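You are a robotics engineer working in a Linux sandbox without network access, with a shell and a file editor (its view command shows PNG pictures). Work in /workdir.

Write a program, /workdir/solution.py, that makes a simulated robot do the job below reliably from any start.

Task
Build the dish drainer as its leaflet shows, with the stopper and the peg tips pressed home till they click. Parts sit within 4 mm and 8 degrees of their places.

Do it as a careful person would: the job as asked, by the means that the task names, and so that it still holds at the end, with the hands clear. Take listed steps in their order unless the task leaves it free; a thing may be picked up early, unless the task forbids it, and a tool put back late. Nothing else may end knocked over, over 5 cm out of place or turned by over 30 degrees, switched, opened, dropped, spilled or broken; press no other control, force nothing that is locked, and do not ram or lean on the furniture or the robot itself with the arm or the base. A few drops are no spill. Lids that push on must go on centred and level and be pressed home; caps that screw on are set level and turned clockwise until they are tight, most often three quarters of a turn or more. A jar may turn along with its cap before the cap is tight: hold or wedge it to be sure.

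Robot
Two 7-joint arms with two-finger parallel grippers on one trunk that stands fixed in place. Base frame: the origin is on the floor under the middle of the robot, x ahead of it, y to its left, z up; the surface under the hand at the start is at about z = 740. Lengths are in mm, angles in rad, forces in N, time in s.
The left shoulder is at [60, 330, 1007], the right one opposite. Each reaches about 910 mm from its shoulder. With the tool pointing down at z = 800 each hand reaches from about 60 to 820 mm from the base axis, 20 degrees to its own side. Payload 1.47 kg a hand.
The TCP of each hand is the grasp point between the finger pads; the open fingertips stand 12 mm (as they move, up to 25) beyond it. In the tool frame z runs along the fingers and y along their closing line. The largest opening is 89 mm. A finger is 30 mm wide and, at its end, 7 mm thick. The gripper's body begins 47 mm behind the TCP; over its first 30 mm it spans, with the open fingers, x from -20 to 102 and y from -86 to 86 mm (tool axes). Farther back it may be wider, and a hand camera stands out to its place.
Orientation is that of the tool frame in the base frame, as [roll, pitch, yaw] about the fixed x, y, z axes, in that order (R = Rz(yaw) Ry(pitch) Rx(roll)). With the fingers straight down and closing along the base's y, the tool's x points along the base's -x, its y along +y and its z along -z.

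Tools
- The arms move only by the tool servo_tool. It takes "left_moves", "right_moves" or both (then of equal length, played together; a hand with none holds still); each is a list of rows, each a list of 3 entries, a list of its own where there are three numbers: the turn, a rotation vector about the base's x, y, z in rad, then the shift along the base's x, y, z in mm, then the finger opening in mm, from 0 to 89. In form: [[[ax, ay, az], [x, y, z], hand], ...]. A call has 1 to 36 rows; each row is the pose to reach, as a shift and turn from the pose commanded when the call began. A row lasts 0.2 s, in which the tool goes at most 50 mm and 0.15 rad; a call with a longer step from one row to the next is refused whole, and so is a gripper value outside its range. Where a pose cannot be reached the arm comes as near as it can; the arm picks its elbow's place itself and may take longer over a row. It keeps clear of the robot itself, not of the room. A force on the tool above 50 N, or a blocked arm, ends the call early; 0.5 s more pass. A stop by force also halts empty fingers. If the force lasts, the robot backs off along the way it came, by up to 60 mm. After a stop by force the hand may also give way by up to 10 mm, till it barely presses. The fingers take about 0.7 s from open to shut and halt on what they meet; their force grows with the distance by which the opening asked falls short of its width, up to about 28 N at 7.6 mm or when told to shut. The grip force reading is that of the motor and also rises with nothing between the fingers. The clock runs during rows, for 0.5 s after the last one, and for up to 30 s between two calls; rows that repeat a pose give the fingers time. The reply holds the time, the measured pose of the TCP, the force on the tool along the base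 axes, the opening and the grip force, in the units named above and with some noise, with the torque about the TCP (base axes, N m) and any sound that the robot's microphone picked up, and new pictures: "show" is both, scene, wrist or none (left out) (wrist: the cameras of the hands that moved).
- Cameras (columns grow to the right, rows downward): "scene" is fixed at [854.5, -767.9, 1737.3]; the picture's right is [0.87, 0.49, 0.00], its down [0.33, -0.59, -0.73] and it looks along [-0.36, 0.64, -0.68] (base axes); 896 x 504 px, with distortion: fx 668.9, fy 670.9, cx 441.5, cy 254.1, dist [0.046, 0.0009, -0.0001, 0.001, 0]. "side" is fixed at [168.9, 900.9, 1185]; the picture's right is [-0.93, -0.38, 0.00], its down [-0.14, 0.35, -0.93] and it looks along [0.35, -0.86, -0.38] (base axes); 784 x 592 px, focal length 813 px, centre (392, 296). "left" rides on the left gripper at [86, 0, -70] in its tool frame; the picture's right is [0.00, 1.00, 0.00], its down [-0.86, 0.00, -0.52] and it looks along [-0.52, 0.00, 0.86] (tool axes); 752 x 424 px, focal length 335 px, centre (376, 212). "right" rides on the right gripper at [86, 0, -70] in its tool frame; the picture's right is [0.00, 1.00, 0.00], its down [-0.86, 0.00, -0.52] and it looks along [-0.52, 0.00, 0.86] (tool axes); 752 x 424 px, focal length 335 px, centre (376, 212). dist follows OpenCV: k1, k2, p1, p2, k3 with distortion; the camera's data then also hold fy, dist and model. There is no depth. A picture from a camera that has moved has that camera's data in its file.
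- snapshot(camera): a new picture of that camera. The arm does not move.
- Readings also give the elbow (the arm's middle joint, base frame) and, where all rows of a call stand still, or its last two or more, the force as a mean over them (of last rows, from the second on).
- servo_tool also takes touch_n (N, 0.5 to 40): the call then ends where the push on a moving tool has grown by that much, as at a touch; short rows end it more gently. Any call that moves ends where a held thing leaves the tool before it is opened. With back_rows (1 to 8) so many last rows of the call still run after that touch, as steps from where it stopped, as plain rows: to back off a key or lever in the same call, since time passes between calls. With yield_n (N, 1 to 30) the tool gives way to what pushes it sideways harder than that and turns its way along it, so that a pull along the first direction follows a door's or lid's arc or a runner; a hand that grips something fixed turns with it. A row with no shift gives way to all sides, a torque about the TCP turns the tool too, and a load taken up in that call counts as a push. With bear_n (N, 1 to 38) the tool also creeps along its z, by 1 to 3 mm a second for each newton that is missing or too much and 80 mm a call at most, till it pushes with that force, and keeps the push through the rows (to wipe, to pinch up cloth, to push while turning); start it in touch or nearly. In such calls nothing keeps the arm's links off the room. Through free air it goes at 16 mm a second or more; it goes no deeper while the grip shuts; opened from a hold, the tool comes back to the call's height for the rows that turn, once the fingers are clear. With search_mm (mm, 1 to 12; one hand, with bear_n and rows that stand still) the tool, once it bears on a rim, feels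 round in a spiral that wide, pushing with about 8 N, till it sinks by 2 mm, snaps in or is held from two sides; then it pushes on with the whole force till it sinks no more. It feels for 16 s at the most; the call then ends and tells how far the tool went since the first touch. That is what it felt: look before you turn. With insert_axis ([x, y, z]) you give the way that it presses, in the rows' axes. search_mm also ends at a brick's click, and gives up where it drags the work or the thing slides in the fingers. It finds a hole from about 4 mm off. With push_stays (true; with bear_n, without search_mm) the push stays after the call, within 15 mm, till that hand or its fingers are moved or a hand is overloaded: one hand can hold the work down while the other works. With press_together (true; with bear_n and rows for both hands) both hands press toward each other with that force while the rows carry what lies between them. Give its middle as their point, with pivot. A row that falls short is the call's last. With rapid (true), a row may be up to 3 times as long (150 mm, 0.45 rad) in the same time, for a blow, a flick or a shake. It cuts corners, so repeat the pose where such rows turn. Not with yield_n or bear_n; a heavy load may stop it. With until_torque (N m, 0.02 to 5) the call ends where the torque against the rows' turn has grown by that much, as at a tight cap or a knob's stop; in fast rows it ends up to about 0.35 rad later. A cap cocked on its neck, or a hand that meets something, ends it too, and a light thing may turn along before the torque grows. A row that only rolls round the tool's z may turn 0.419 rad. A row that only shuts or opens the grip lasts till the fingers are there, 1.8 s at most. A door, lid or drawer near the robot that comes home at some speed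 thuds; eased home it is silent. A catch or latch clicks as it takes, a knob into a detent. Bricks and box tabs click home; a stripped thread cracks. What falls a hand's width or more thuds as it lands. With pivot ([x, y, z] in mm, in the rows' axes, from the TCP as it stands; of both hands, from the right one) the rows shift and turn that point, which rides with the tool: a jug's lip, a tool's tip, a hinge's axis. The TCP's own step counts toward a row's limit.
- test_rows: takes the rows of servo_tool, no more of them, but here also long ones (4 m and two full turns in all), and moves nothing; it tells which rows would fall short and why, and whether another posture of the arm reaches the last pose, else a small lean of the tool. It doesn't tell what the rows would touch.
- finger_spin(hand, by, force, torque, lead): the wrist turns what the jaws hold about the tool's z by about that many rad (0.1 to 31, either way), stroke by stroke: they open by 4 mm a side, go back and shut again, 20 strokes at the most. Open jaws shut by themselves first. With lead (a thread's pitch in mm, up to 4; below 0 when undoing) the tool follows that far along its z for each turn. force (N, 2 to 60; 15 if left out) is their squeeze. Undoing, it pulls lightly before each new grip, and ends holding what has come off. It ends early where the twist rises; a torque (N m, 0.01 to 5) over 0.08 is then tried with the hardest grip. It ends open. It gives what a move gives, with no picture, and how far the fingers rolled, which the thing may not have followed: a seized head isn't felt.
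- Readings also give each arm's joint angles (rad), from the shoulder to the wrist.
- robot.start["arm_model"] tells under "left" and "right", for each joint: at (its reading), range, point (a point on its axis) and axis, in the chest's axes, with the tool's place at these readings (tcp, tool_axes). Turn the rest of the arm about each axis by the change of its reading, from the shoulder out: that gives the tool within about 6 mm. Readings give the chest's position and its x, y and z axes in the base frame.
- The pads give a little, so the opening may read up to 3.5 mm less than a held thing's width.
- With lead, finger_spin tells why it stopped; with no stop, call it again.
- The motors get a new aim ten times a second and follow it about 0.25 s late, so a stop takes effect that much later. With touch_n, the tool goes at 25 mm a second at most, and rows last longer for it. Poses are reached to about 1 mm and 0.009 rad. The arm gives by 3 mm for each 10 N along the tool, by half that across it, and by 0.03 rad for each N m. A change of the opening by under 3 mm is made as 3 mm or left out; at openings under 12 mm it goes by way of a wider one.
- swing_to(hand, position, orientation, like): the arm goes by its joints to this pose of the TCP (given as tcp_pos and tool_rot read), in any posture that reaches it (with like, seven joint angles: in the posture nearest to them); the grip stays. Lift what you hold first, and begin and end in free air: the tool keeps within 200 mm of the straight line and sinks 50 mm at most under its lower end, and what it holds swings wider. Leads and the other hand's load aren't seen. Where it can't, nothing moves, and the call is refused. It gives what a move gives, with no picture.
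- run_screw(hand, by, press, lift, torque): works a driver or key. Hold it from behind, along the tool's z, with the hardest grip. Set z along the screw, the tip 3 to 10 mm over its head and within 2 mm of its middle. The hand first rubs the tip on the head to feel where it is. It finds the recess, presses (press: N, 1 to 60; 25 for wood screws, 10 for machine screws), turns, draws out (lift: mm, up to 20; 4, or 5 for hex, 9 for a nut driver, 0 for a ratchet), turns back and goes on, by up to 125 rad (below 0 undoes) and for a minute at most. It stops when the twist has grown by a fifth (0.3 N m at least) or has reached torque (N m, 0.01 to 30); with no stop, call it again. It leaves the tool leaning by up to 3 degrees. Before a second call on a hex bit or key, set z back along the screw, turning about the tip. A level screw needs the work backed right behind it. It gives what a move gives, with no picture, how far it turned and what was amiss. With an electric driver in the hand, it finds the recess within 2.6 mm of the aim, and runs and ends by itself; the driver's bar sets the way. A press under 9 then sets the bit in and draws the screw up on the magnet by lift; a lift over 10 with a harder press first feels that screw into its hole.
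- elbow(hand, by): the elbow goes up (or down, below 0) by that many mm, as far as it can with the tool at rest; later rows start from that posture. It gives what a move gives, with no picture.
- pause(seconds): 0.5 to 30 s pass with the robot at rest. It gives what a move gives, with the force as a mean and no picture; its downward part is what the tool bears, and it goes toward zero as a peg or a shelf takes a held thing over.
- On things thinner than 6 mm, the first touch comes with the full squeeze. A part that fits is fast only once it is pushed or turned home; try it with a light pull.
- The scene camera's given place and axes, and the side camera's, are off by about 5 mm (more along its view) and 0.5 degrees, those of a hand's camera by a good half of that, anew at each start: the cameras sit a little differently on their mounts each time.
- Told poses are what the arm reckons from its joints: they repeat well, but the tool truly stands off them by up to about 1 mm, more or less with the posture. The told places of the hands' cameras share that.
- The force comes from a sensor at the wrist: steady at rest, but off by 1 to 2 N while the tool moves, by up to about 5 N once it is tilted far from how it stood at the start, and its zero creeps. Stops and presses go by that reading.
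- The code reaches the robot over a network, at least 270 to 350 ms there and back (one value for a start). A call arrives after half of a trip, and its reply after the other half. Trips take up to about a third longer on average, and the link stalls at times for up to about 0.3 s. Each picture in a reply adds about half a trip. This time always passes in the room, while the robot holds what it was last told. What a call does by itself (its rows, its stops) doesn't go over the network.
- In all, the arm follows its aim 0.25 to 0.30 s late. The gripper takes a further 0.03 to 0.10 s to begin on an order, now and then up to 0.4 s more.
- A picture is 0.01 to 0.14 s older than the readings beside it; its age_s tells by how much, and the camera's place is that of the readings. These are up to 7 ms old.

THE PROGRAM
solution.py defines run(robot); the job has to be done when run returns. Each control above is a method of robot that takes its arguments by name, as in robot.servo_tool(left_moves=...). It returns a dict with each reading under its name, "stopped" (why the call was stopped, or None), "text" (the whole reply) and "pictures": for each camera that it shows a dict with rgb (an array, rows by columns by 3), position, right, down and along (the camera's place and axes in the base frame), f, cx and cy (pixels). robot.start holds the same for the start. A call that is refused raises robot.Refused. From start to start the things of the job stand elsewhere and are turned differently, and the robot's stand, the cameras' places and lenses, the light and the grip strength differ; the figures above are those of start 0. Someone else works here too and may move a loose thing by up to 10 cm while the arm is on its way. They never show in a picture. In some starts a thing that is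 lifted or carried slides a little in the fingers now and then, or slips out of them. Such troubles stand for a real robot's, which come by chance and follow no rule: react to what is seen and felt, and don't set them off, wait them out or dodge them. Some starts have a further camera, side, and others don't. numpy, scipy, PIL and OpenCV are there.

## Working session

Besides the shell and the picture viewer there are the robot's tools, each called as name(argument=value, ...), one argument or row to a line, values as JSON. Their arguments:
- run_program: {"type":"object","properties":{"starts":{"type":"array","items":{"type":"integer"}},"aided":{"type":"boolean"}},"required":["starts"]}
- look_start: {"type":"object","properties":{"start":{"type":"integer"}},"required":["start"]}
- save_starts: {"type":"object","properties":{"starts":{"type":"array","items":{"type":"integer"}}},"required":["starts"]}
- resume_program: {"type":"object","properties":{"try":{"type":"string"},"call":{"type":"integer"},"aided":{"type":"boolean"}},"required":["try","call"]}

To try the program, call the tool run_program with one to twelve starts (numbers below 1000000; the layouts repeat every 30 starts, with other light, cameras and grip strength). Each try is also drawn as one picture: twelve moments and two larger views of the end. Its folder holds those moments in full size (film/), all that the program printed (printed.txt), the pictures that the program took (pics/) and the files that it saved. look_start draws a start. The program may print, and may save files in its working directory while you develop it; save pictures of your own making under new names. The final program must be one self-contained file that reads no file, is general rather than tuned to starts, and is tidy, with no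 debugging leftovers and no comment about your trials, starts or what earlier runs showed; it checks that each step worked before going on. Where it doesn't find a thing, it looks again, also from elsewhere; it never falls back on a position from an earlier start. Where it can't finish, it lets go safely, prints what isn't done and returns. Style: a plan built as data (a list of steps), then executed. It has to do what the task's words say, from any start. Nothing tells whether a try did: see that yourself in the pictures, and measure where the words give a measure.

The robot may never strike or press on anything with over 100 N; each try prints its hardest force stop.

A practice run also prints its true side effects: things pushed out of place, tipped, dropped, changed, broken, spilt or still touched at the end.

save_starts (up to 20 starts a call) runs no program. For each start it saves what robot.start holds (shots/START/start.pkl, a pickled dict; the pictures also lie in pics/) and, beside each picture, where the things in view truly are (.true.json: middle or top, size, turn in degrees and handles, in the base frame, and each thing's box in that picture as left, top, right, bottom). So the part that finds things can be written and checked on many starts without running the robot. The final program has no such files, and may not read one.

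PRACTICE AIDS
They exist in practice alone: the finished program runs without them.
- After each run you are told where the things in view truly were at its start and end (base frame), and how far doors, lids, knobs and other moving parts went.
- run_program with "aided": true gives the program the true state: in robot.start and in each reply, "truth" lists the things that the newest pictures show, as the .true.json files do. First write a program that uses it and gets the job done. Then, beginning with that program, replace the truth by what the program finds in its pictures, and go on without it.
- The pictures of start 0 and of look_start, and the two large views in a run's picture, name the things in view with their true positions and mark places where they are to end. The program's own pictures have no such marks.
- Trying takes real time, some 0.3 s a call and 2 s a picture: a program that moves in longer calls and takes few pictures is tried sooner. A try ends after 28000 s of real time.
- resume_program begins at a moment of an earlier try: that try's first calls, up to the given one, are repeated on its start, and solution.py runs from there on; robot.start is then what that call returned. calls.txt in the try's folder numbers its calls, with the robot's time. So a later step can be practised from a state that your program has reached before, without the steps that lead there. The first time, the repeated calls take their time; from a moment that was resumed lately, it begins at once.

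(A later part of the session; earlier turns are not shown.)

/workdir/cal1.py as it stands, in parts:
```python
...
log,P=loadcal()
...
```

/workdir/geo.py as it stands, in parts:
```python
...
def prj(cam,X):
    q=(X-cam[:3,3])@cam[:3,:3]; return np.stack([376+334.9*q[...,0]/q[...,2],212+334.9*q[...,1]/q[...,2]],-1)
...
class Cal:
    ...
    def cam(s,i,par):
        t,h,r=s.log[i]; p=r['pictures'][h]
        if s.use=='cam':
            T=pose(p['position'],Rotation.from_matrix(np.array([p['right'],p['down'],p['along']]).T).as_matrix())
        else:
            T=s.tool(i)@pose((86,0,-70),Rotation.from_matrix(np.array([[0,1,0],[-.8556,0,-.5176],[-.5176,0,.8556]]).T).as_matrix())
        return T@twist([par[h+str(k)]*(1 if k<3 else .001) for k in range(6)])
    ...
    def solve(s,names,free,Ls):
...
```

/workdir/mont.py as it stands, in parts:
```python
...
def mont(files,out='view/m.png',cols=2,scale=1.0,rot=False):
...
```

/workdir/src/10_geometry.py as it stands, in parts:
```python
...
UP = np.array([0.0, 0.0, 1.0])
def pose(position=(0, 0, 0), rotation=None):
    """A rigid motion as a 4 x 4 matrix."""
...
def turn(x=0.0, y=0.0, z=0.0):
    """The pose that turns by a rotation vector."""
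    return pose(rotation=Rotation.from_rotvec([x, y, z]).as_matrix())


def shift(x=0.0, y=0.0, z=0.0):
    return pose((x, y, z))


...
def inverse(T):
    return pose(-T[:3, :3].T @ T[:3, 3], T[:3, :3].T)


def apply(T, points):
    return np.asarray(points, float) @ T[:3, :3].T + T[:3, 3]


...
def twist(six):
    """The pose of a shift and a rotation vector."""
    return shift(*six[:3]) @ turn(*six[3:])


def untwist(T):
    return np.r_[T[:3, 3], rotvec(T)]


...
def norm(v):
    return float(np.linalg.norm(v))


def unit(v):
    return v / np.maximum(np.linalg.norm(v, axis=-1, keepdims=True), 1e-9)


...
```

View /workdir/view/m.png

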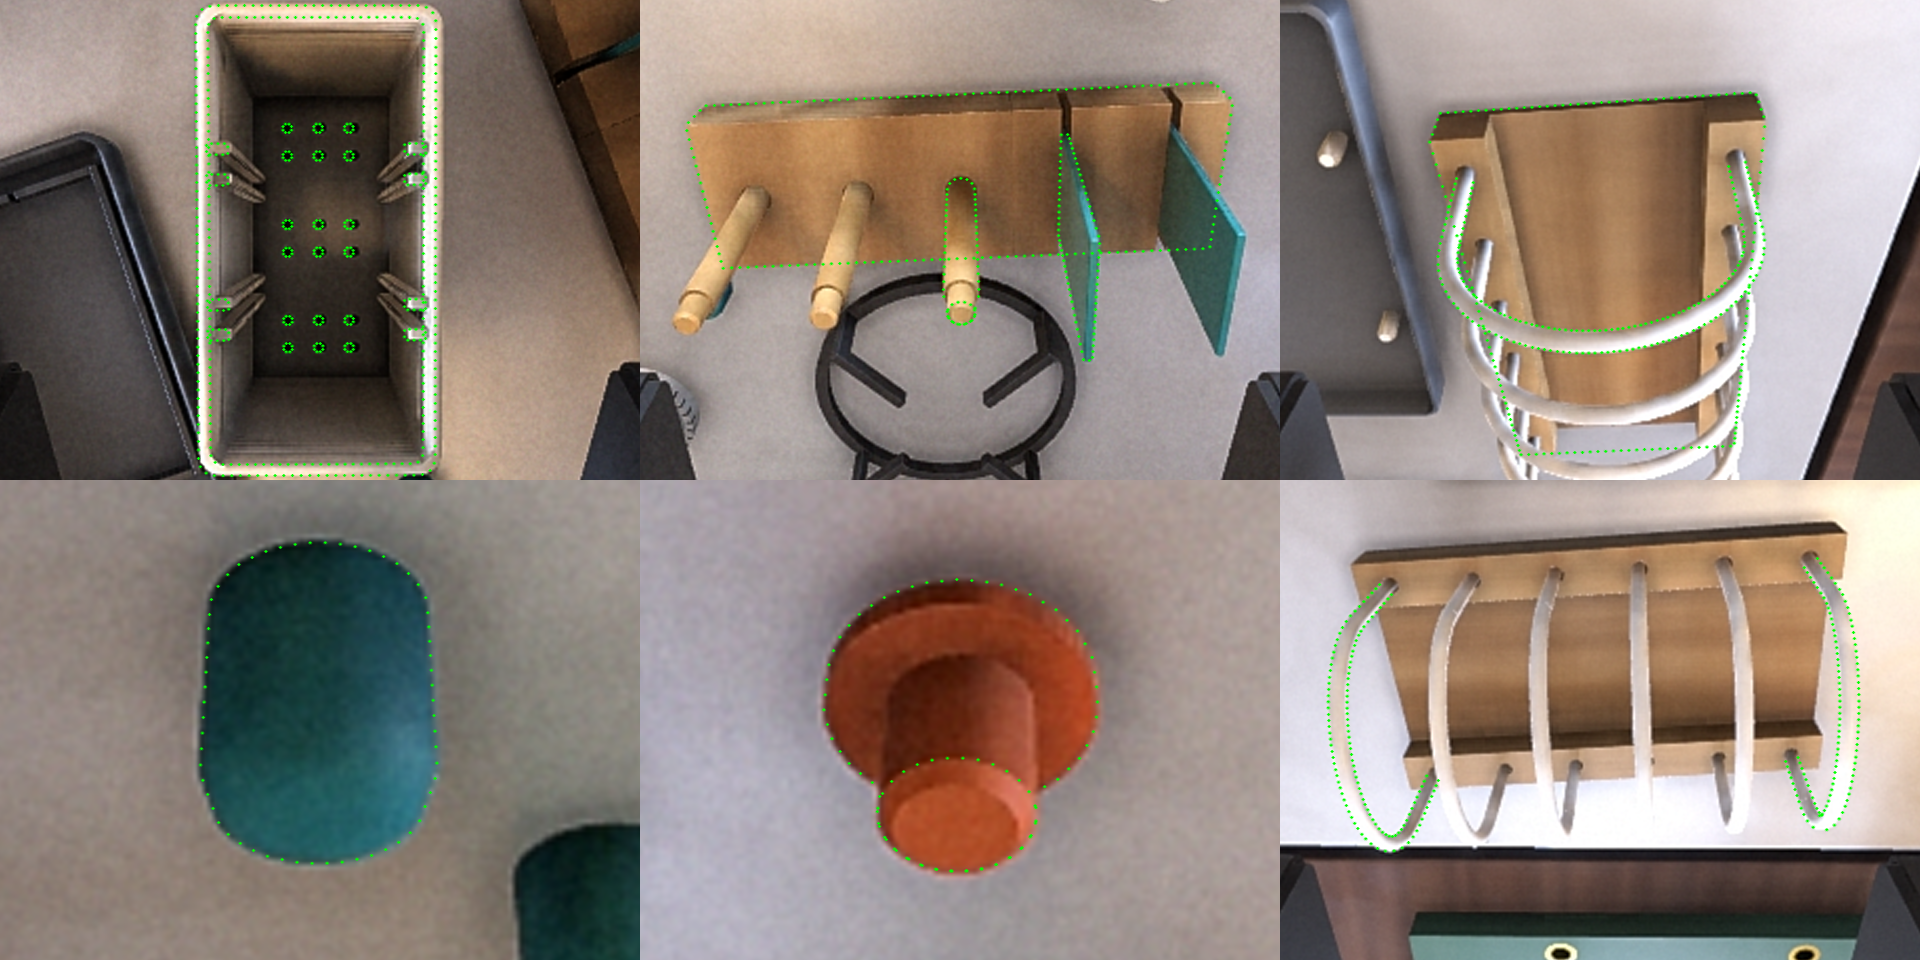

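```bash
cd /workdir; cat > cal3.py <<'EOF'
from cal2 import *
par=pickle.load(open('data/par2.pkl','rb'))
AM=pickle.load(open('shots/0/start.pkl','rb'))['arm_model']
def chain(h,q):
    m=AM[h]; T=shift(z=1007.1); out=[]
    for a,p,q0,qq in zip(m['axis'],m['point'],m['at'],q):
        a=unit(np.array(a)); p=np.array(p); out.append((apply(T,p),T[:3,:3]@a))
        T=T@shift(*p)@turn(*(a*(qq-q0)))@shift(*-p)
    return out,T@pose(m['tcp'],np.array(m['tool_axes']).T)
class Cal2(Cal):
    cache={}
    def tool(s,i,par=None):
        T=Cal.tool(s,i); par=par or s.par; t,h,r=s.log[i]
        if i not in s.cache: s.cache[i]=chain(h,r[h+'_joint angles'])[0]
        w=np.zeros(3); v=np.zeros(3)
        for k,(p,a) in enumerate(s.cache[i]):
            d=par[h+'j'+str(k)]/1000; w+=a*d; v+=np.cross(a,T[:3,3]-p)*d
        v+=[par[h+'b'+str(k)] for k in range(3)]
        w+=[par.get('v%d_%d'%(i,k),0)/1000 for k in range(3,6)]; v+=[par.get('v%d_%d'%(i,k),0) for k in range(3)]
        return pose(T[:3,3]+v,turn(*w)[:3,:3]@T[:3,:3])
    def cam(s,i,par):
        h=s.log[i][1]
        return s.tool(i,par)@pose((86,0,-70),Rotation.from_matrix(np.array([[0,1,0],[-.8556,0,-.5176],[-.5176,0,.8556]]).T).as_matrix())@twist([par[h+str(k)]*(1 if k<3 else .001) for k in range(6)])
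if __name__=='__main__':
    J=[h+'j'+str(k) for h in('left','right') for k in range(6)]; B=[h+'b'+str(k) for h in('left','right') for k in range(3)]
    par.update({h+'j'+str(k):0 for h in('left','right') for k in range(7)}); par.update({k:0 for k in B})
    par.update(rl=105,re=96,rp=29,rh=20,ow=28,ol=54,obw=28,obl=54,oh=100,iw=25.5,il=51.5,oy=-124,pgh=119,vh=116,hh=102)
    he=[k for k in par if k[:-1] in('left','right')]
    for i in (3,20,40): print(untwist(inverse(chain(log[i][1],log[i][2][log[i][1]+'_joint angles'])[1])@Cal.tool(Cal(log,par,objs),i)))
    names=['tray','rail','holderin','div','hoop','hoop2','tip','stop','block','rack']
    poses='tx ty ta rx ry ra ox oy oa vx vy va vt hpx hpy hpa hpt hpx2 hpy2 hpt2 tpx tpy sx_ sy_ bkx bky bka rkx rky rka'.split()
    shape='hx hy hz p1 p2 py pr pt ph ps fl sx sy sr sh so st dx dy dr dh do ex ey ew el eh'.split()
    for extra in ([],B,J,J+B):
        c=Cal2(log,dict(par),objs); c.solve(names,extra+he+poses+shape,[3,2,2,2])
        if extra==J: pickle.dump(c.par,open('data/par3.pkl','wb'))
EOF
time python3 cal3.py
```

```text
[ 0.415 -0.07  -0.552  0.002  0.001  0.001]
[ 0.112 -0.144  0.056  0.001 -0.001  0.001]
[ 0.116 -0.608 -0.908  0.003  0.001 -0.001]
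['tray', 'rail', 'holderin', 'div', 'hoop', 'hoop2', 'tip', 'stop', 'block', 'rack'] n 13674 med 0.206 {'left0': 1.4, 'left1': -1.84, 'left2': 0.7, 'left3': 2.43, 'left4': 1.5, 'left5': -2.24, 'right0': 0.25, 'right1': 1.12, 'right2': -1.84, 'right3': -2.35, 'right4': 3.12, 'right5': 0.48, 'tx': 451.75, 'ty': 114.85, 'ta': -1570.75, 'rx': 283.57, 'ry': 254.16, 'ra': -1622.27, 'ox': 501.65, 'oy': -123.85, 'oa': -1896.15, 'vx': 528.96, 'vy': -257.08, 'va': -1521.19, 'vt': 23.91, 'hpx': 404.87, 'hpy': 378.67, 'hpa': 72.87, 'hpt': 35.94, 'hpx2': 584.98, 'hpy2': 391.97, 'hpt2': 36.04, 'tpx': 359.39, 'tpy': -154.0, 'sx_': 271.09, 'sy_': -329.5, 'bkx': 485.15, 'bky': -259.35, 'bka': 47.73, 'rkx': 493.01, 'rky': 384.87, 'rka': 73.91, 'hx': 180.11, 'hy': 110.43, 'hz': 20.8, 'p1': 28.55, 'p2': -163.75, 'py': 50.1, 'pr': 4.11, 'pt': 3.79, 'ph': 17.71, 'ps': 16.17, 'fl': 5.5, 'sx': 74.7, 'sy': 72.19, 'sr': 6.24, 'sh': 25.93, 'so': 10.66, 'st': 27.05, 'dx': 140.96, 'dy': -62.21, 'dr': 8.93, 'dh': 10.51, 'do': 13.14, 'ex': 140.78, 'ey': 42.19, 'ew': 32.04, 'el': 57.89, 'eh': 13.78}
['tray', 'rail', 'holderin', 'div', 'hoop', 'hoop2', 'tip', 'stop', 'block', 'rack'] n 13700 med 0.2 {'leftb0': 0.03, 'leftb1': 0.03, 'leftb2': 0.44, 'rightb0': 0.05, 'rightb1': -0.12, 'rightb2': -0.11, 'left0': 1.38, 'left1': -1.9, 'left2': 1.01, 'left3': 2.42, 'left4': 1.59, 'left5': -2.11, 'right0': 0.3, 'right1': 1.15, 'right2': -1.96, 'right3': -2.46, 'right4': 2.79, 'right5': 0.8, 'tx': 451.81, 'ty': 114.85, 'ta': -1570.93, 'rx': 283.55, 'ry': 254.19, 'ra': -1622.47, 'ox': 501.67, 'oy': -123.97, 'oa': -1896.61, 'vx': 528.97, 'vy': -257.22, 'va': -1521.58, 'vt': 24.02, 'hpx': 404.99, 'hpy': 378.71, 'hpa': 73.09, 'hpt': 36.86, 'hpx2': 584.89, 'hpy2': 391.92, 'hpt2': 36.8, 'tpx': 359.43, 'tpy': -154.12,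 'sx_': 271.12, 'sy_': -329.63, 'bkx': 485.16, 'bky': -259.46, 'bka': 47.42, 'rkx': 493.09, 'rky': 384.93, 'rka': 73.92, 'hx': 180.02, 'hy': 110.38, 'hz': 21.06, 'p1': 28.55, 'p2': -163.66, 'py': 50.08, 'pr': 4.12, 'pt': 3.81, 'ph': 17.9, 'ps': 16.11, 'fl': 5.75, 'sx': 74.68, 'sy': 72.16, 'sr': 6.23, 'sh': 26.19, 'so': 10.66, 'st': 27.3, 'dx': 140.89, 'dy': -62.18, 'dr': 8.93, 'dh': 10.77, 'do': 13.14, 'ex': 140.71, 'ey': 42.17, 'ew': 32.02, 'el': 57.86, 'eh': 14.05}
['tray', 'rail', 'holderin', 'div', 'hoop', 'hoop2', 'tip', 'stop', 'block', 'rack'] n 13664 med 0.198 {'leftj0': -1.3, 'leftj1': -0.17, 'leftj2': 0.47, 'leftj3': -0.08, 'leftj4': -0.02, 'leftj5': 0.14, 'rightj0': 0.43, 'rightj1': 0.52, 'rightj2': -0.54, 'rightj3': -0.66, 'rightj4': 0.4, 'rightj5': -0.23, 'left0': 1.4, 'left1': -1.83, 'left2': 0.65, 'left3': 2.6, 'left4': 1.66, 'left5': -1.46, 'right0': 0.14, 'right1': 1.22, 'right2': -1.79, 'right3': -1.88, 'right4': 3.31, 'right5': 0.13, 'tx': 451.95, 'ty': 115.23, 'ta': -1570.53, 'rx': 283.71, 'ry': 254.5, 'ra': -1621.93, 'ox': 501.93, 'oy': -123.71, 'oa': -1896.2, 'vx': 529.19, 'vy': -256.97, 'va': -1521.14, 'vt': 23.86, 'hpx': 404.83, 'hpy': 379.22, 'hpa': 73.51, 'hpt': 36.54, 'hpx2': 584.92, 'hpy2': 392.44, 'hpt2': 36.39, 'tpx': 359.34, 'tpy': -154.13, 'sx_': 270.92, 'sy_': -329.48, 'bkx': 485.41, 'bky': -259.21, 'bka': 47.91, 'rkx': 492.96, 'rky': 385.39, 'rka': 73.21, 'hx': 180.15, 'hy': 110.44, 'hz': 20.81, 'p1': 28.57, 'p2': -163.76, 'py': 50.11, 'pr': 4.12, 'pt': 3.83, 'ph': 17.57, 'ps': 15.61, 'fl': 5.5, 'sx': 74.73, 'sy': 72.22, 'sr': 6.24, 'sh': 25.88, 'so': 10.67, 'st': 27.01, 'dx': 141.0, 'dy': -62.22, 'dr': 8.96, 'dh': 10.48, 'do': 13.15, 'ex': 140.83, 'ey': 42.2, 'ew': 32.05, 'el': 57.91, 'eh': 13.72}
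['tray', 'rail', 'holderin', 'div', 'hoop', 'hoop2', 'tip', 'stop', 'block', 'rack'] n 13691 med 0.19 {'leftj0': -1.97, 'leftj1': -0.24, 'leftj2': 0.47, 'leftj3': 0.01, 'leftj4': -0.05, 'leftj5': -0.05, 'rightj0': -2.0, 'rightj1': 0.55, 'rightj2': -0.85, 'rightj3': -0.68, 'rightj4': 0.39, 'rightj5': -0.25, 'leftb0': 0.33, 'leftb1': -0.72, 'leftb2': 0.4, 'rightb0': -0.65, 'rightb1': 0.78, 'rightb2': 0.14, 'left0': 1.37, 'left1': -1.89, 'left2': 0.98, 'left3': 2.53, 'left4': 1.78, 'left5': -0.91, 'right0': 0.04, 'right1': 1.15, 'right2': -1.72, 'right3': -2.02, 'right4': 3.68, 'right5': -2.55, 'tx': 452.5, 'ty': 114.81, 'ta': -1570.46, 'rx': 284.06, 'ry': 253.91, 'ra': -1621.92, 'ox': 501.86, 'oy': -124.11, 'oa': -1896.15, 'vx': 528.73, 'vy': -257.36, 'va': -1521.13, 'vt': 23.14, 'hpx': 405.26, 'hpy': 378.73, 'hpa': 73.74, 'hpt': 37.17, 'hpx2': 585.13, 'hpy2': 391.99, 'hpt2': 36.91, 'tpx': 359.03, 'tpy': -154.14, 'sx_': 270.24, 'sy_': -329.11, 'bkx': 484.88, 'bky': -259.6, 'bka': 47.9, 'rkx': 493.35, 'rky': 384.98, 'rka': 73.67, 'hx': 180.08, 'hy': 110.38, 'hz': 21.01, 'p1': 28.58, 'p2': -163.7, 'py': 50.09, 'pr': 4.12, 'pt': 3.85, 'ph': 17.71, 'ps': 15.85, 'fl': 5.65, 'sx': 74.73, 'sy': 72.19, 'sr': 6.24, 'sh': 26.04, 'so': 10.66, 'st': 27.17, 'dx': 140.96, 'dy': -62.2, 'dr': 8.95, 'dh': 10.66, 'do': 13.14, 'ex': 140.79, 'ey': 42.18, 'ew': 32.03, 'el': 57.87, 'eh': 13.93}
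real	0m39.578s
user	0m41.819s
sys	0m0.219s
```

```bash
cd /workdir; cat > solution.py <<'EOF'
import numpy as np, pickle, json
from scipy.spatial.transform import Rotation as Rot
np.set_printoptions(suppress=True,precision=2,linewidth=170)
def down(yaw=0,pitch=0):
    return Rot.from_euler('z',yaw,degrees=True)*Rot.from_euler('y',-pitch,degrees=True)*Rot.from_matrix(np.diag([-1.,1,-1]))
def run(robot):
    r=robot.start; log=[]
    aim={h:(np.array(r[h+'_tcp_pos']),Rot.from_euler('xyz',r[h+'_tool_rot'])) for h in ('left','right')}
    def go(h,p,R,op=89,show=None,tag='',hold=0,n=None,**k):
        p0,R0=aim[h]
        d=np.array(p)-p0; w=(R*R0.inv()).as_rotvec()
        n=n or int(max(np.linalg.norm(d)/40,np.linalg.norm(w)/0.13))+1
        rows=[[list(w*(i+1)/n),list(d*(i+1)/n),op] for i in range(n)]
        rows+= [rows[-1]]*hold
        kw={h+'_moves':rows}; kw.update(k)
        if show: kw['show']=show
        r=robot.servo_tool(**kw); aim[h]=(np.array(p,float),R)
        e=(Rot.from_euler('xyz',r[h+'_tool_rot'])*R.inv()).as_rotvec()*1000
        if tag: print(len(log),tag,r['t'],np.array(p),np.array(r[h+'_tcp_pos'])-p,e.round(0),r['stopped'] or '')
        log.append((tag,h,r))
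        return r
    h='left'
    go(h,[500,200,950],down(90)); go(h,[500,200,950],down(180),tag='arrive')
    for k in range(3): go(h,[500,200,950],down(180),tag='same')
    for k in range(2):
        r=robot.pause(seconds=1); print('pause',r['left_tcp_pos'],r['left_tool_rot'])
    for k in range(4): go(h,[500+.4*(k+1),200,950],down(180),tag='x+.4')
    for k in range(3): go(h,[500,200,950],down(180+.2*(k+1)),tag='yaw+.2')
    for k in range(4): go(h,[500,200,950-5*(k+1)],down(180),tag='z-5')
    for k in range(2): go(h,[500,200,930-10*(k+1)],down(180),tag='z-10 touch',touch_n=5,n=4)
    for k in range(2): go(h,[500,200,950],down(180),tag='hold',hold=6)
    for k in range(2): go(h,[500,200,950-3*k],down(180),tag='bear',hold=2,yield_n=5)
    go(h,[480,0,1000],down(180))
    print(robot.test_rows(left_moves=[[[0,0,0],[200,0,0],89],[[0,0,0],[400,0,0],89]]))
    print(robot.test_rows(left_moves=[[[0,0,1.5],[0,0,0],89],[[0,0,3.0],[0,0,0],89],[[0,0,4.0],[0,0,0],89]]))
    print(robot.test_rows(left_moves=[[[0,0,0],[50,0,0],89]]))
    go(h,[450,200,1000],down(180))
    go('right',[450,-250,1000],down(0)); R=Rot.from_euler('x',59,degrees=True)*down(90)
    R=down(90,59)
    go('right',[450,-100,1030],down(45,30)); go('right',[450,-40,1030],R,tag='right')
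    for yaw in (180,135,90):
        for op in (89,20):
            go(h,[450,200,1000],down(yaw),op,hold=4)
            r=robot.snapshot(camera='right'); log.append(('snap','right',r))
    print(r.keys())
    pickle.dump(log,open('log.pkl','wb'))
EOF
```

```text
(no output)
```

run_program(
  starts=[0],
)

```text
start 0: the program ran to its end; ended at 67 s after 44 calls; force stops 0; side effects: none; picture: runs/006_start0/film.png
truly, at the start (base frame, mm): bamboo rail middle [284.0, 254.0, 750.0], turned -93.0 degrees; bamboo rail middle [276.0, -55.0, 750.0], turned -104.0 degrees; plate hoop middle [405.0, 379.0, 794.0], turned 4.0 degrees; plate hoop middle [441.0, 381.0, 794.0], turned 4.0 degrees; plate hoop middle [477.0, 384.0, 794.0], turned 4.0 degrees; plate hoop middle [513.0, 387.0, 794.0], turned 4.0 degrees; plate hoop middle [549.0, 389.0, 794.0], turned 4.0 degrees; plate hoop middle [585.0, 392.0, 794.0], turned 4.0 degrees; glass peg middle [485.0, -259.0, 801.0], turned 93.0 degrees; glass peg middle [440.0, -261.0, 801.0], turned 93.0 degrees; glass peg middle [395.0, -264.0, 801.0], turned 93.0 degrees; cream cutlery holder middle [502.0, -124.0, 790.0], turned -109.0 degrees; divider middle [529.0, -257.0, 800.0], turned -87.0 degrees; divider middle [574.0, -255.0, 800.0], turned -87.0 degrees; peg tip middle [358.0, -327.0, 750.0], turned -158.0 degrees; peg tip middle [360.0, -154.0, 750.0], turned -176.0 degrees
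truly, at the end (base frame, mm): bamboo rail middle [284.0, 254.0, 750.0], turned -93.0 degrees; bamboo rail middle [276.0, -55.0, 750.0], turned -104.0 degrees; plate hoop middle [405.0, 379.0, 794.0], turned 4.0 degrees; plate hoop middle [441.0, 381.0, 794.0], turned 4.0 degrees; plate hoop middle [477.0, 384.0, 794.0], turned 4.0 degrees; plate hoop middle [513.0, 387.0, 794.0], turned 4.0 degrees; plate hoop middle [549.0, 389.0, 794.0], turned 4.0 degrees; plate hoop middle [585.0, 392.0, 794.0], turned 4.0 degrees; glass peg middle [485.0, -259.0, 801.0], turned 93.0 degrees; glass peg middle [440.0, -261.0, 801.0], turned 93.0 degrees; glass peg middle [395.0, -264.0, 801.0], turned 93.0 degrees; cream cutlery holder middle [502.0, -124.0, 790.0], turned -109.0 degrees; divider middle [529.0, -257.0, 800.0], turned -87.0 degrees; divider middle [574.0, -255.0, 800.0], turned -87.0 degrees; peg tip middle [358.0, -327.0, 750.0], turned -158.0 degrees; peg tip middle [360.0, -154.0, 750.0], turned -176.0 degrees
1 arrive 6.8 [500 200 950] [ 0.2 -0.6  0.2] [0. 4. 2.] 
2 same 7.9 [500 200 950] [ 0.2 -0.2  0.1] [ 0.  3. -1.] 
3 same 8.9 [500 200 950] [ 0.2 -0.2  0.1] [ 0.  3. -1.] 
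4 same 10.0 [500 200 950] [ 0.2 -0.2  0.1] [ 0.  3. -1.] 
pause [500.2, 199.8, 950.1] [3.142, 0.003, -0.001]
pause [500.2, 199.8, 950.1] [3.142, 0.003, -0.001]
5 x+.4 14.8 [500.4 200.  950. ] [-0.2 -0.2  0.1] [ 0.  3. -1.] 
6 x+.4 15.8 [500.8 200.  950. ] [-0.6 -0.2  0.1] [ 0.  3. -1.] 
7 x+.4 16.9 [501.2 200.  950. ] [ 0.4 -0.7 -0.3] [ 2.  3. -0.] 
8 x+.4 18.0 [501.6 200.  950. ] [ 0.  -0.9 -0.3] [ 0.  3. -1.] 
9 yaw+.2 19.0 [500 200 950] [ 0.2 -0.4 -0.2] [ 0.  3. -4.] 
10 yaw+.2 20.1 [500 200 950] [ 0.2 -0.2 -0.3] [0. 3. 2.] 
11 yaw+.2 21.2 [500 200 950] [ 0.2 -0.2 -0.3] [ 0.  3. -3.] 
12 z-5 22.2 [500 200 945] [ 0.4 -0.2  0.6] [ 0.  3. -2.] 
13 z-5 23.4 [500 200 940] [-0.1 -0.4 -0.1] [ 0.  3. -2.] 
14 z-5 24.5 [500 200 935] [ 0.3 -0.1  0.6] [ 0.  3. -0.] 
15 z-5 25.6 [500 200 930] [ 0.7 -0.2  0.2] [ 0.  3. -2.] 
16 z-10 touch 27.2 [500 200 920] [0.5 0.6 0.1] [ 0.  3. -0.] 
17 z-10 touch 28.9 [500 200 910] [ 0.8 -0.4  0.4] [ 0.  3. -0.] 
18 hold 31.3 [500 200 950] [ 0.5 -0.6 -0.3] [ 0.  3. -2.] 
19 hold 33.6 [500 200 950] [ 0.5 -0.6 -0.3] [ 0.  3. -2.] 
20 bear 35.0 [500 200 950] [ 0.5 -0.6 -0.3] [ 0.  3. -2.] 
21 bear 36.5 [500 200 947] [ 0.5 -0.1  0.5] [ 0.  3. -2.] 
{'stopped': None, 'text': 'left hand would fall short: row 1, 2 (row 1: the arm is stretched; short by 26.0 mm and 0.0 rad; no clear posture reaches the last pose from here)', 'left hand would fall short': 'row 1, 2 (row 1: the arm is stretched; short by 26.0 mm and 0.0 rad; no clear posture reaches the last pose from here)', 'pictures': {}}
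{'stopped': None, 'text': 'left hand would fall short: row 3 (row 3: joint 7 at its end (1 is at the shoulder); short by 0.0 mm and 0.838 rad; another posture of the arm reaches the last pose)', 'left hand would fall short': 'row 3 (row 3: joint 7 at its end (1 is at the shoulder); short by 0.0 mm and 0.838 rad; another posture of the arm reaches the last pose)', 'pictures': {}}
{'stopped': None, 'text': 'every row is in reach', 'every row is in reach': '', 'pictures': {}}
26 right 48.7 [ 450  -40 1030] [ -0.8 -20.5   1.2] [-171.   70. -280.] 
dict_keys(['stopped', 'text', 'taken', 'pictures'])
```

```bash
cd /workdir; d=$(ls -d runs/* | tail -1); grep -v "^left_\|^right_\|^chest" $d/printed.txt | cut -c1-700 | head -60; ls $d/pics
```

```text
1 arrive 6.8 [500 200 950] [ 0.2 -0.6  0.2] [0. 4. 2.] 
2 same 7.9 [500 200 950] [ 0.2 -0.2  0.1] [ 0.  3. -1.] 
3 same 8.9 [500 200 950] [ 0.2 -0.2  0.1] [ 0.  3. -1.] 
4 same 10.0 [500 200 950] [ 0.2 -0.2  0.1] [ 0.  3. -1.] 
pause [500.2, 199.8, 950.1] [3.142, 0.003, -0.001]
pause [500.2, 199.8, 950.1] [3.142, 0.003, -0.001]
5 x+.4 14.8 [500.4 200.  950. ] [-0.2 -0.2  0.1] [ 0.  3. -1.] 
6 x+.4 15.8 [500.8 200.  950. ] [-0.6 -0.2  0.1] [ 0.  3. -1.] 
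7 x+.4 16.9 [501.2 200.  950. ] [ 0.4 -0.7 -0.3] [ 2.  3. -0.] 
8 x+.4 18.0 [501.6 200.  950. ] [ 0.  -0.9 -0.3] [ 0.  3. -1.] 
9 yaw+.2 19.0 [500 200 950] [ 0.2 -0.4 -0.2] [ 0.  3. -4.] 
10 yaw+.2 20.1 [500 200 950] [ 0.2 -0.2 -0.3] [0. 3. 2.] 
11 yaw+.2 21.2 [500 200 950] [ 0.2 -0.2 -0.3] [ 0.  3. -3.] 
12 z-5 22.2 [500 200 945] [ 0.4 -0.2  0.6] [ 0.  3. -2.] 
13 z-5 23.4 [500 200 940] [-0.1 -0.4 -0.1] [ 0.  3. -2.] 
14 z-5 24.5 [500 200 935] [ 0.3 -0.1  0.6] [ 0.  3. -0.] 
15 z-5 25.6 [500 200 930] [ 0.7 -0.2  0.2] [ 0.  3. -2.] 
16 z-10 touch 27.2 [500 200 920] [0.5 0.6 0.1] [ 0.  3. -0.] 
17 z-10 touch 28.9 [500 200 910] [ 0.8 -0.4  0.4] [ 0.  3. -0.] 
18 hold 31.3 [500 200 950] [ 0.5 -0.6 -0.3] [ 0.  3. -2.] 
19 hold 33.6 [500 200 950] [ 0.5 -0.6 -0.3] [ 0.  3. -2.] 
20 bear 35.0 [500 200 950] [ 0.5 -0.6 -0.3] [ 0.  3. -2.] 
21 bear 36.5 [500 200 947] [ 0.5 -0.1  0.5] [ 0.  3. -2.] 
{'stopped': None, 'text': 'left hand would fall short: row 1, 2 (row 1: the arm is stretched; short by 26.0 mm and 0.0 rad; no clear posture reaches the last pose from here)', 'left hand would fall short': 'row 1, 2 (row 1: the arm is stretched; short by 26.0 mm and 0.0 rad; no clear posture reaches the last pose from here)', 'pictures': {}}
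{'stopped': None, 'text': 'left hand would fall short: row 3 (row 3: joint 7 at its end (1 is at the shoulder); short by 0.0 mm and 0.838 rad; another posture of the arm reaches the last pose)', 'left hand would fall short': 'row 3 (row 3: joint 7 at its end (1 is at the shoulder); short by 0.0 mm and 0.838 rad; another posture of the arm reaches the last pose)', 'pictures': {}}
{'stopped': None, 'text': 'every row is in reach', 'every row is in reach': '', 'pictures': {}}
26 right 48.7 [ 450  -40 1030] [ -0.8 -20.5   1.2] [-171.   70. -280.] 
dict_keys(['stopped', 'text', 'taken', 'pictures'])
000_left.json
000_left.png
000_right.json
000_right.png
000_scene.json
000_scene.png
000_side.json
000_side.png
042_right.json
042_right.png
044_right.json
044_right.png
047_right.json
047_right.png
050_right.json
050_right.png
052_right.json
052_right.png
055_right.json
055_right.png
```

```bash
cd /workdir; cp runs/006_start0/log.pkl data/grip.pkl; cat > g1.py <<'EOF'
from geo import *
log=pickle.load(open('data/grip.pkl','rb')); par=pickle.load(open('data/par2.pkl','rb'))
MOUNT=pose((86,0,-70),Rotation.from_matrix(np.array([[0,1,0],[-.8556,0,-.5176],[-.5176,0,.8556]]).T).as_matrix())
def tool(r,h): return pose(r[h+'_tcp_pos'],Rotation.from_euler('xyz',r[h+'_tool_rot']).as_matrix())
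def plane(i,axis,off,s=2.5):
    r=log[i-1][2]; cam=tool(r,'right')@MOUNT@twist([par['right%d'%k]*(1 if k<3 else .001) for k in range(6)])
    a=np.arange(-120,130,1/s); z=np.arange(-200,40,1/s); A,Z=np.meshgrid(a,z)
    X=np.stack([A*0+off,A,Z] if axis=='y' else [A,A*0+off,Z],-1)
    uv=prj(cam,apply(tool(r,'left'),X)).astype(np.float32)-.5
    im=cv2.remap(log[i][2]['pictures']['right']['rgb'][...,::-1].copy(),uv[...,0],uv[...,1],cv2.INTER_CUBIC); im=(255*(im/255.)**.7).astype(np.uint8)
    for v in range(-120,130,20):
        cv2.line(im,(int((v+120)*s),0),(int((v+120)*s),1000),(0,200,0),1); cv2.putText(im,str(v),(int((v+120)*s)+1,12),0,.4,(0,0,255),1)
    for v in range(-200,40,20):
        cv2.line(im,(0,int((v+200)*s)),(1000,int((v+200)*s)),(0,200,0),1); cv2.putText(im,str(v),(0,int((v+200)*s)-2),0,.4,(0,0,255),1)
    return im
idx=[i for i,l in enumerate(log) if l[0]=='snap']
mont([plane(idx[0],'x',0),plane(idx[4],'y',0),plane(idx[5],'y',0)],cols=3)
mont([log[i][2]['pictures']['right']['rgb'][:,100:650,::-1].copy() for i in idx[1::2]],cols=3,out='view/m2.png')
EOF
python3 g1.py
```

```text
(no output)
```

View /workdir/view/m.png

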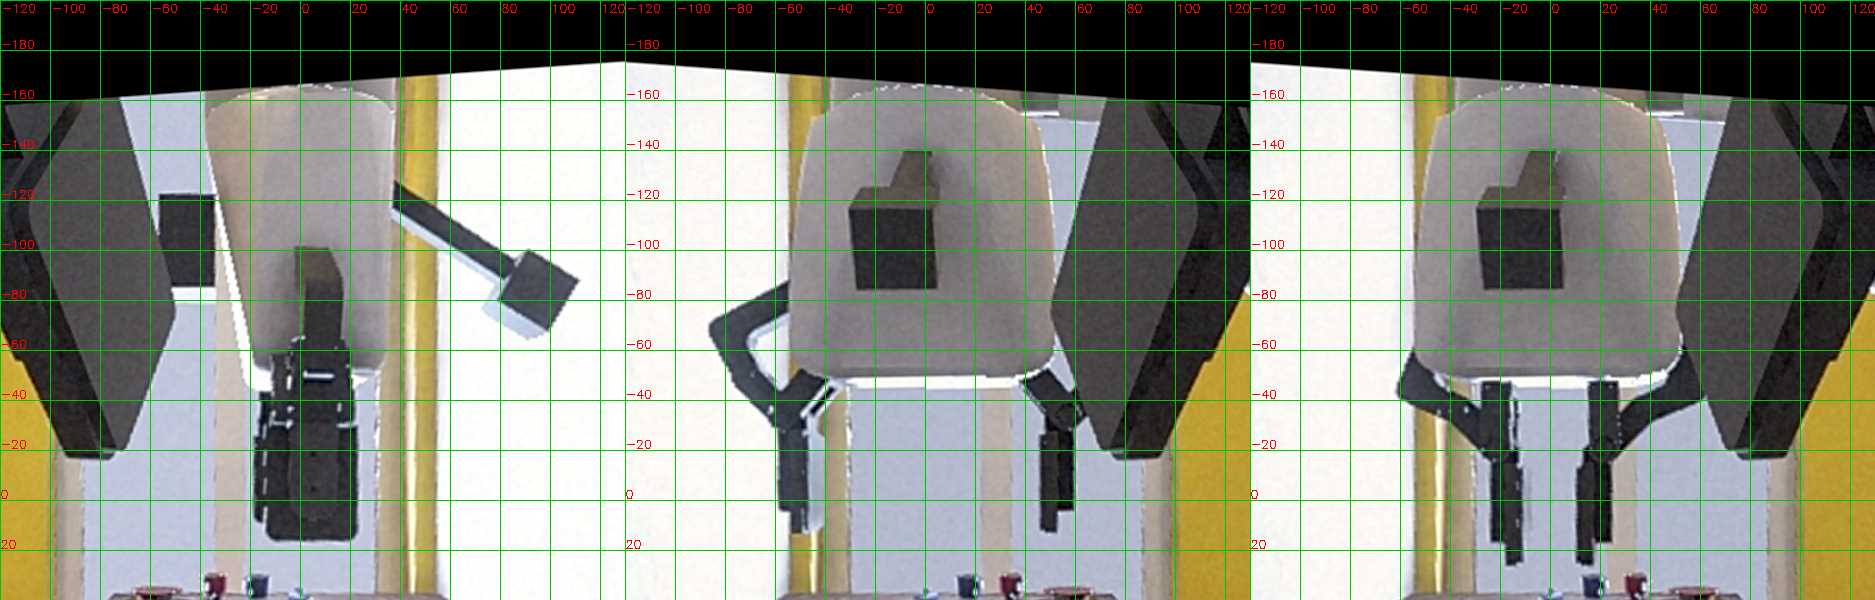

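View /workdir/view/m2.png

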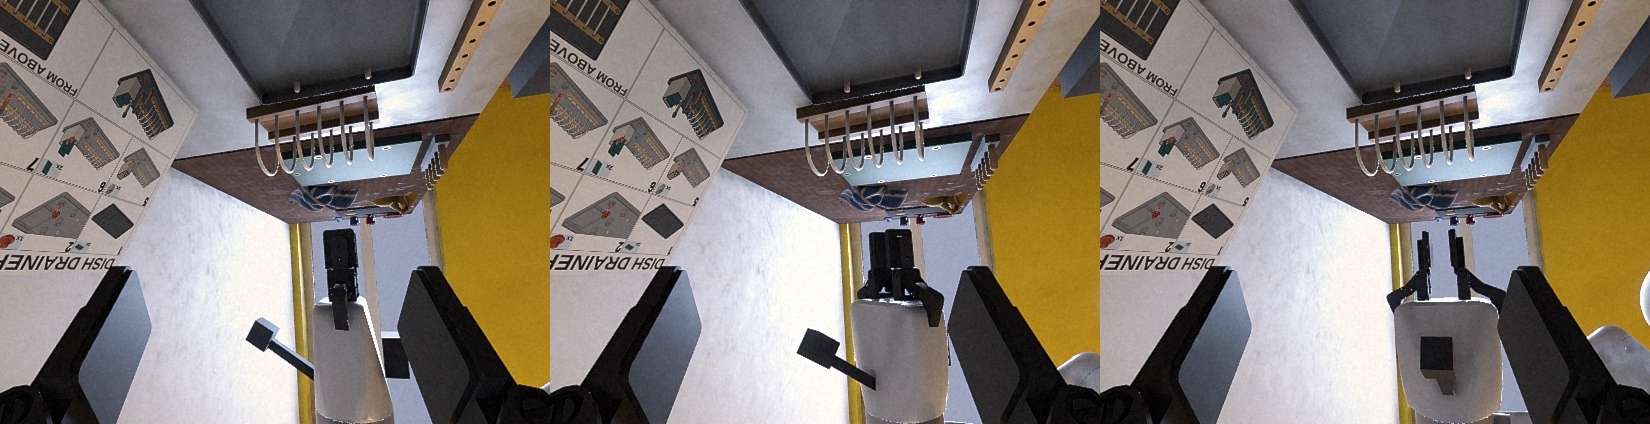

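```bash
cd /workdir; df -h . | tail -1; cat > l1.py <<'EOF'
from geo import *
import json
par=pickle.load(open('data/par2.pkl','rb'))
def load(n):
    j=json.load(open(f'runs/004_start0/pics/{n}_left.json')); im=cv2.imread(f'runs/004_start0/pics/{n}_left.png')
    return im,pose(j['position'],Rotation.from_matrix(np.array([j['right'],j['down'],j['along']]).T).as_matrix())@twist([par['left%d'%k]*(1 if k<3 else .001) for k in range(6)])
V={n:load(n) for n in ['000','002','003','005','006','007','009']}
V['000']=(cv2.imread('shots/0/pics/000_left.png'),V['000'][1])
sift=cv2.SIFT_create(); F={n:sift.detectAndCompute(v[0],None) for n,v in V.items()}; pts=[]
for a,b in [('002','005'),('003','006'),('007','009'),('005','007'),('002','009'),('000','007')]:
    for m,n in cv2.BFMatcher().knnMatch(F[a][1],F[b][1],k=2):
        if m.distance<.6*n.distance:
            A=np.zeros((3,3));B=np.zeros(3); L=[]
            for k,i in((a,m.queryIdx),(b,m.trainIdx)):
                u=np.array(F[k][0][i].pt)+.25; C=V[k][1]; d=unit(C[:3,:3]@[(u[0]-376)/334.9,(u[1]-212)/334.9,1]); M=np.eye(3)-np.outer(d,d); A+=M;B+=M@C[:3,3]; L.append((M,C[:3,3]))
            if np.linalg.cond(A)>500: continue
            X=np.linalg.solve(A,B)
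            if norm(L[0][0]@(X-L[0][1]))<.6 and 650<X[0]<950: pts.append(X)
P=np.array(pts)
for it in range(6):
    c=P.mean(0); n=np.linalg.svd(P-c)[2][2]; r=(P-c)@n; P=P[np.abs(r)<max(2*r.std(),1)]
n*=np.sign(n[2]); print(len(P),c,n,np.degrees(np.arccos(n[2])),r.std())
ax=unit(np.cross(UP,n)); up=np.cross(n,ax); o=c+up*(740-c[2])/up[2]; print(ax,up,o)
s=2
A,B=np.meshgrid(np.arange(-260,260,1/s),np.arange(380,-30,-1/s)); X=o+A[...,None]*ax+B[...,None]*up
out=[]
for k in('002','009'):
    uv=prj(V[k][1],X).astype(np.float32)-.5; im=cv2.remap(V[k][0],uv[...,0],uv[...,1],cv2.INTER_CUBIC)
    if k=='002': base=im
    else: base[400:]=np.where(im[400:]>0,im[400:],base[400:])
for v in range(-260,260,20): cv2.line(base,((v+260)*s,800),((v+260)*s,820),(0,0,255)); cv2.putText(base,str(v),((v+260)*s-10,795),0,.35,(0,0,255),1)
for v in range(-20,380,20): cv2.line(base,(0,(380-v)*s),(20,(380-v)*s),(0,0,255)); cv2.putText(base,str(v),(22,(380-v)*s+3),0,.35,(0,0,255),1)
cv2.imwrite('view/m.png',base)
EOF
python3 l1.py
```

```text
/dev/vda        252G  1.8G   80G   3% /
701 [732.888 110.182 875.798] [-0.861  0.079  0.502] 59.84817706415574 0.3775287766634083
[-0.091 -0.996  0.   ] [ 0.5   -0.046  0.865] [654.332 117.37  740.   ]
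```

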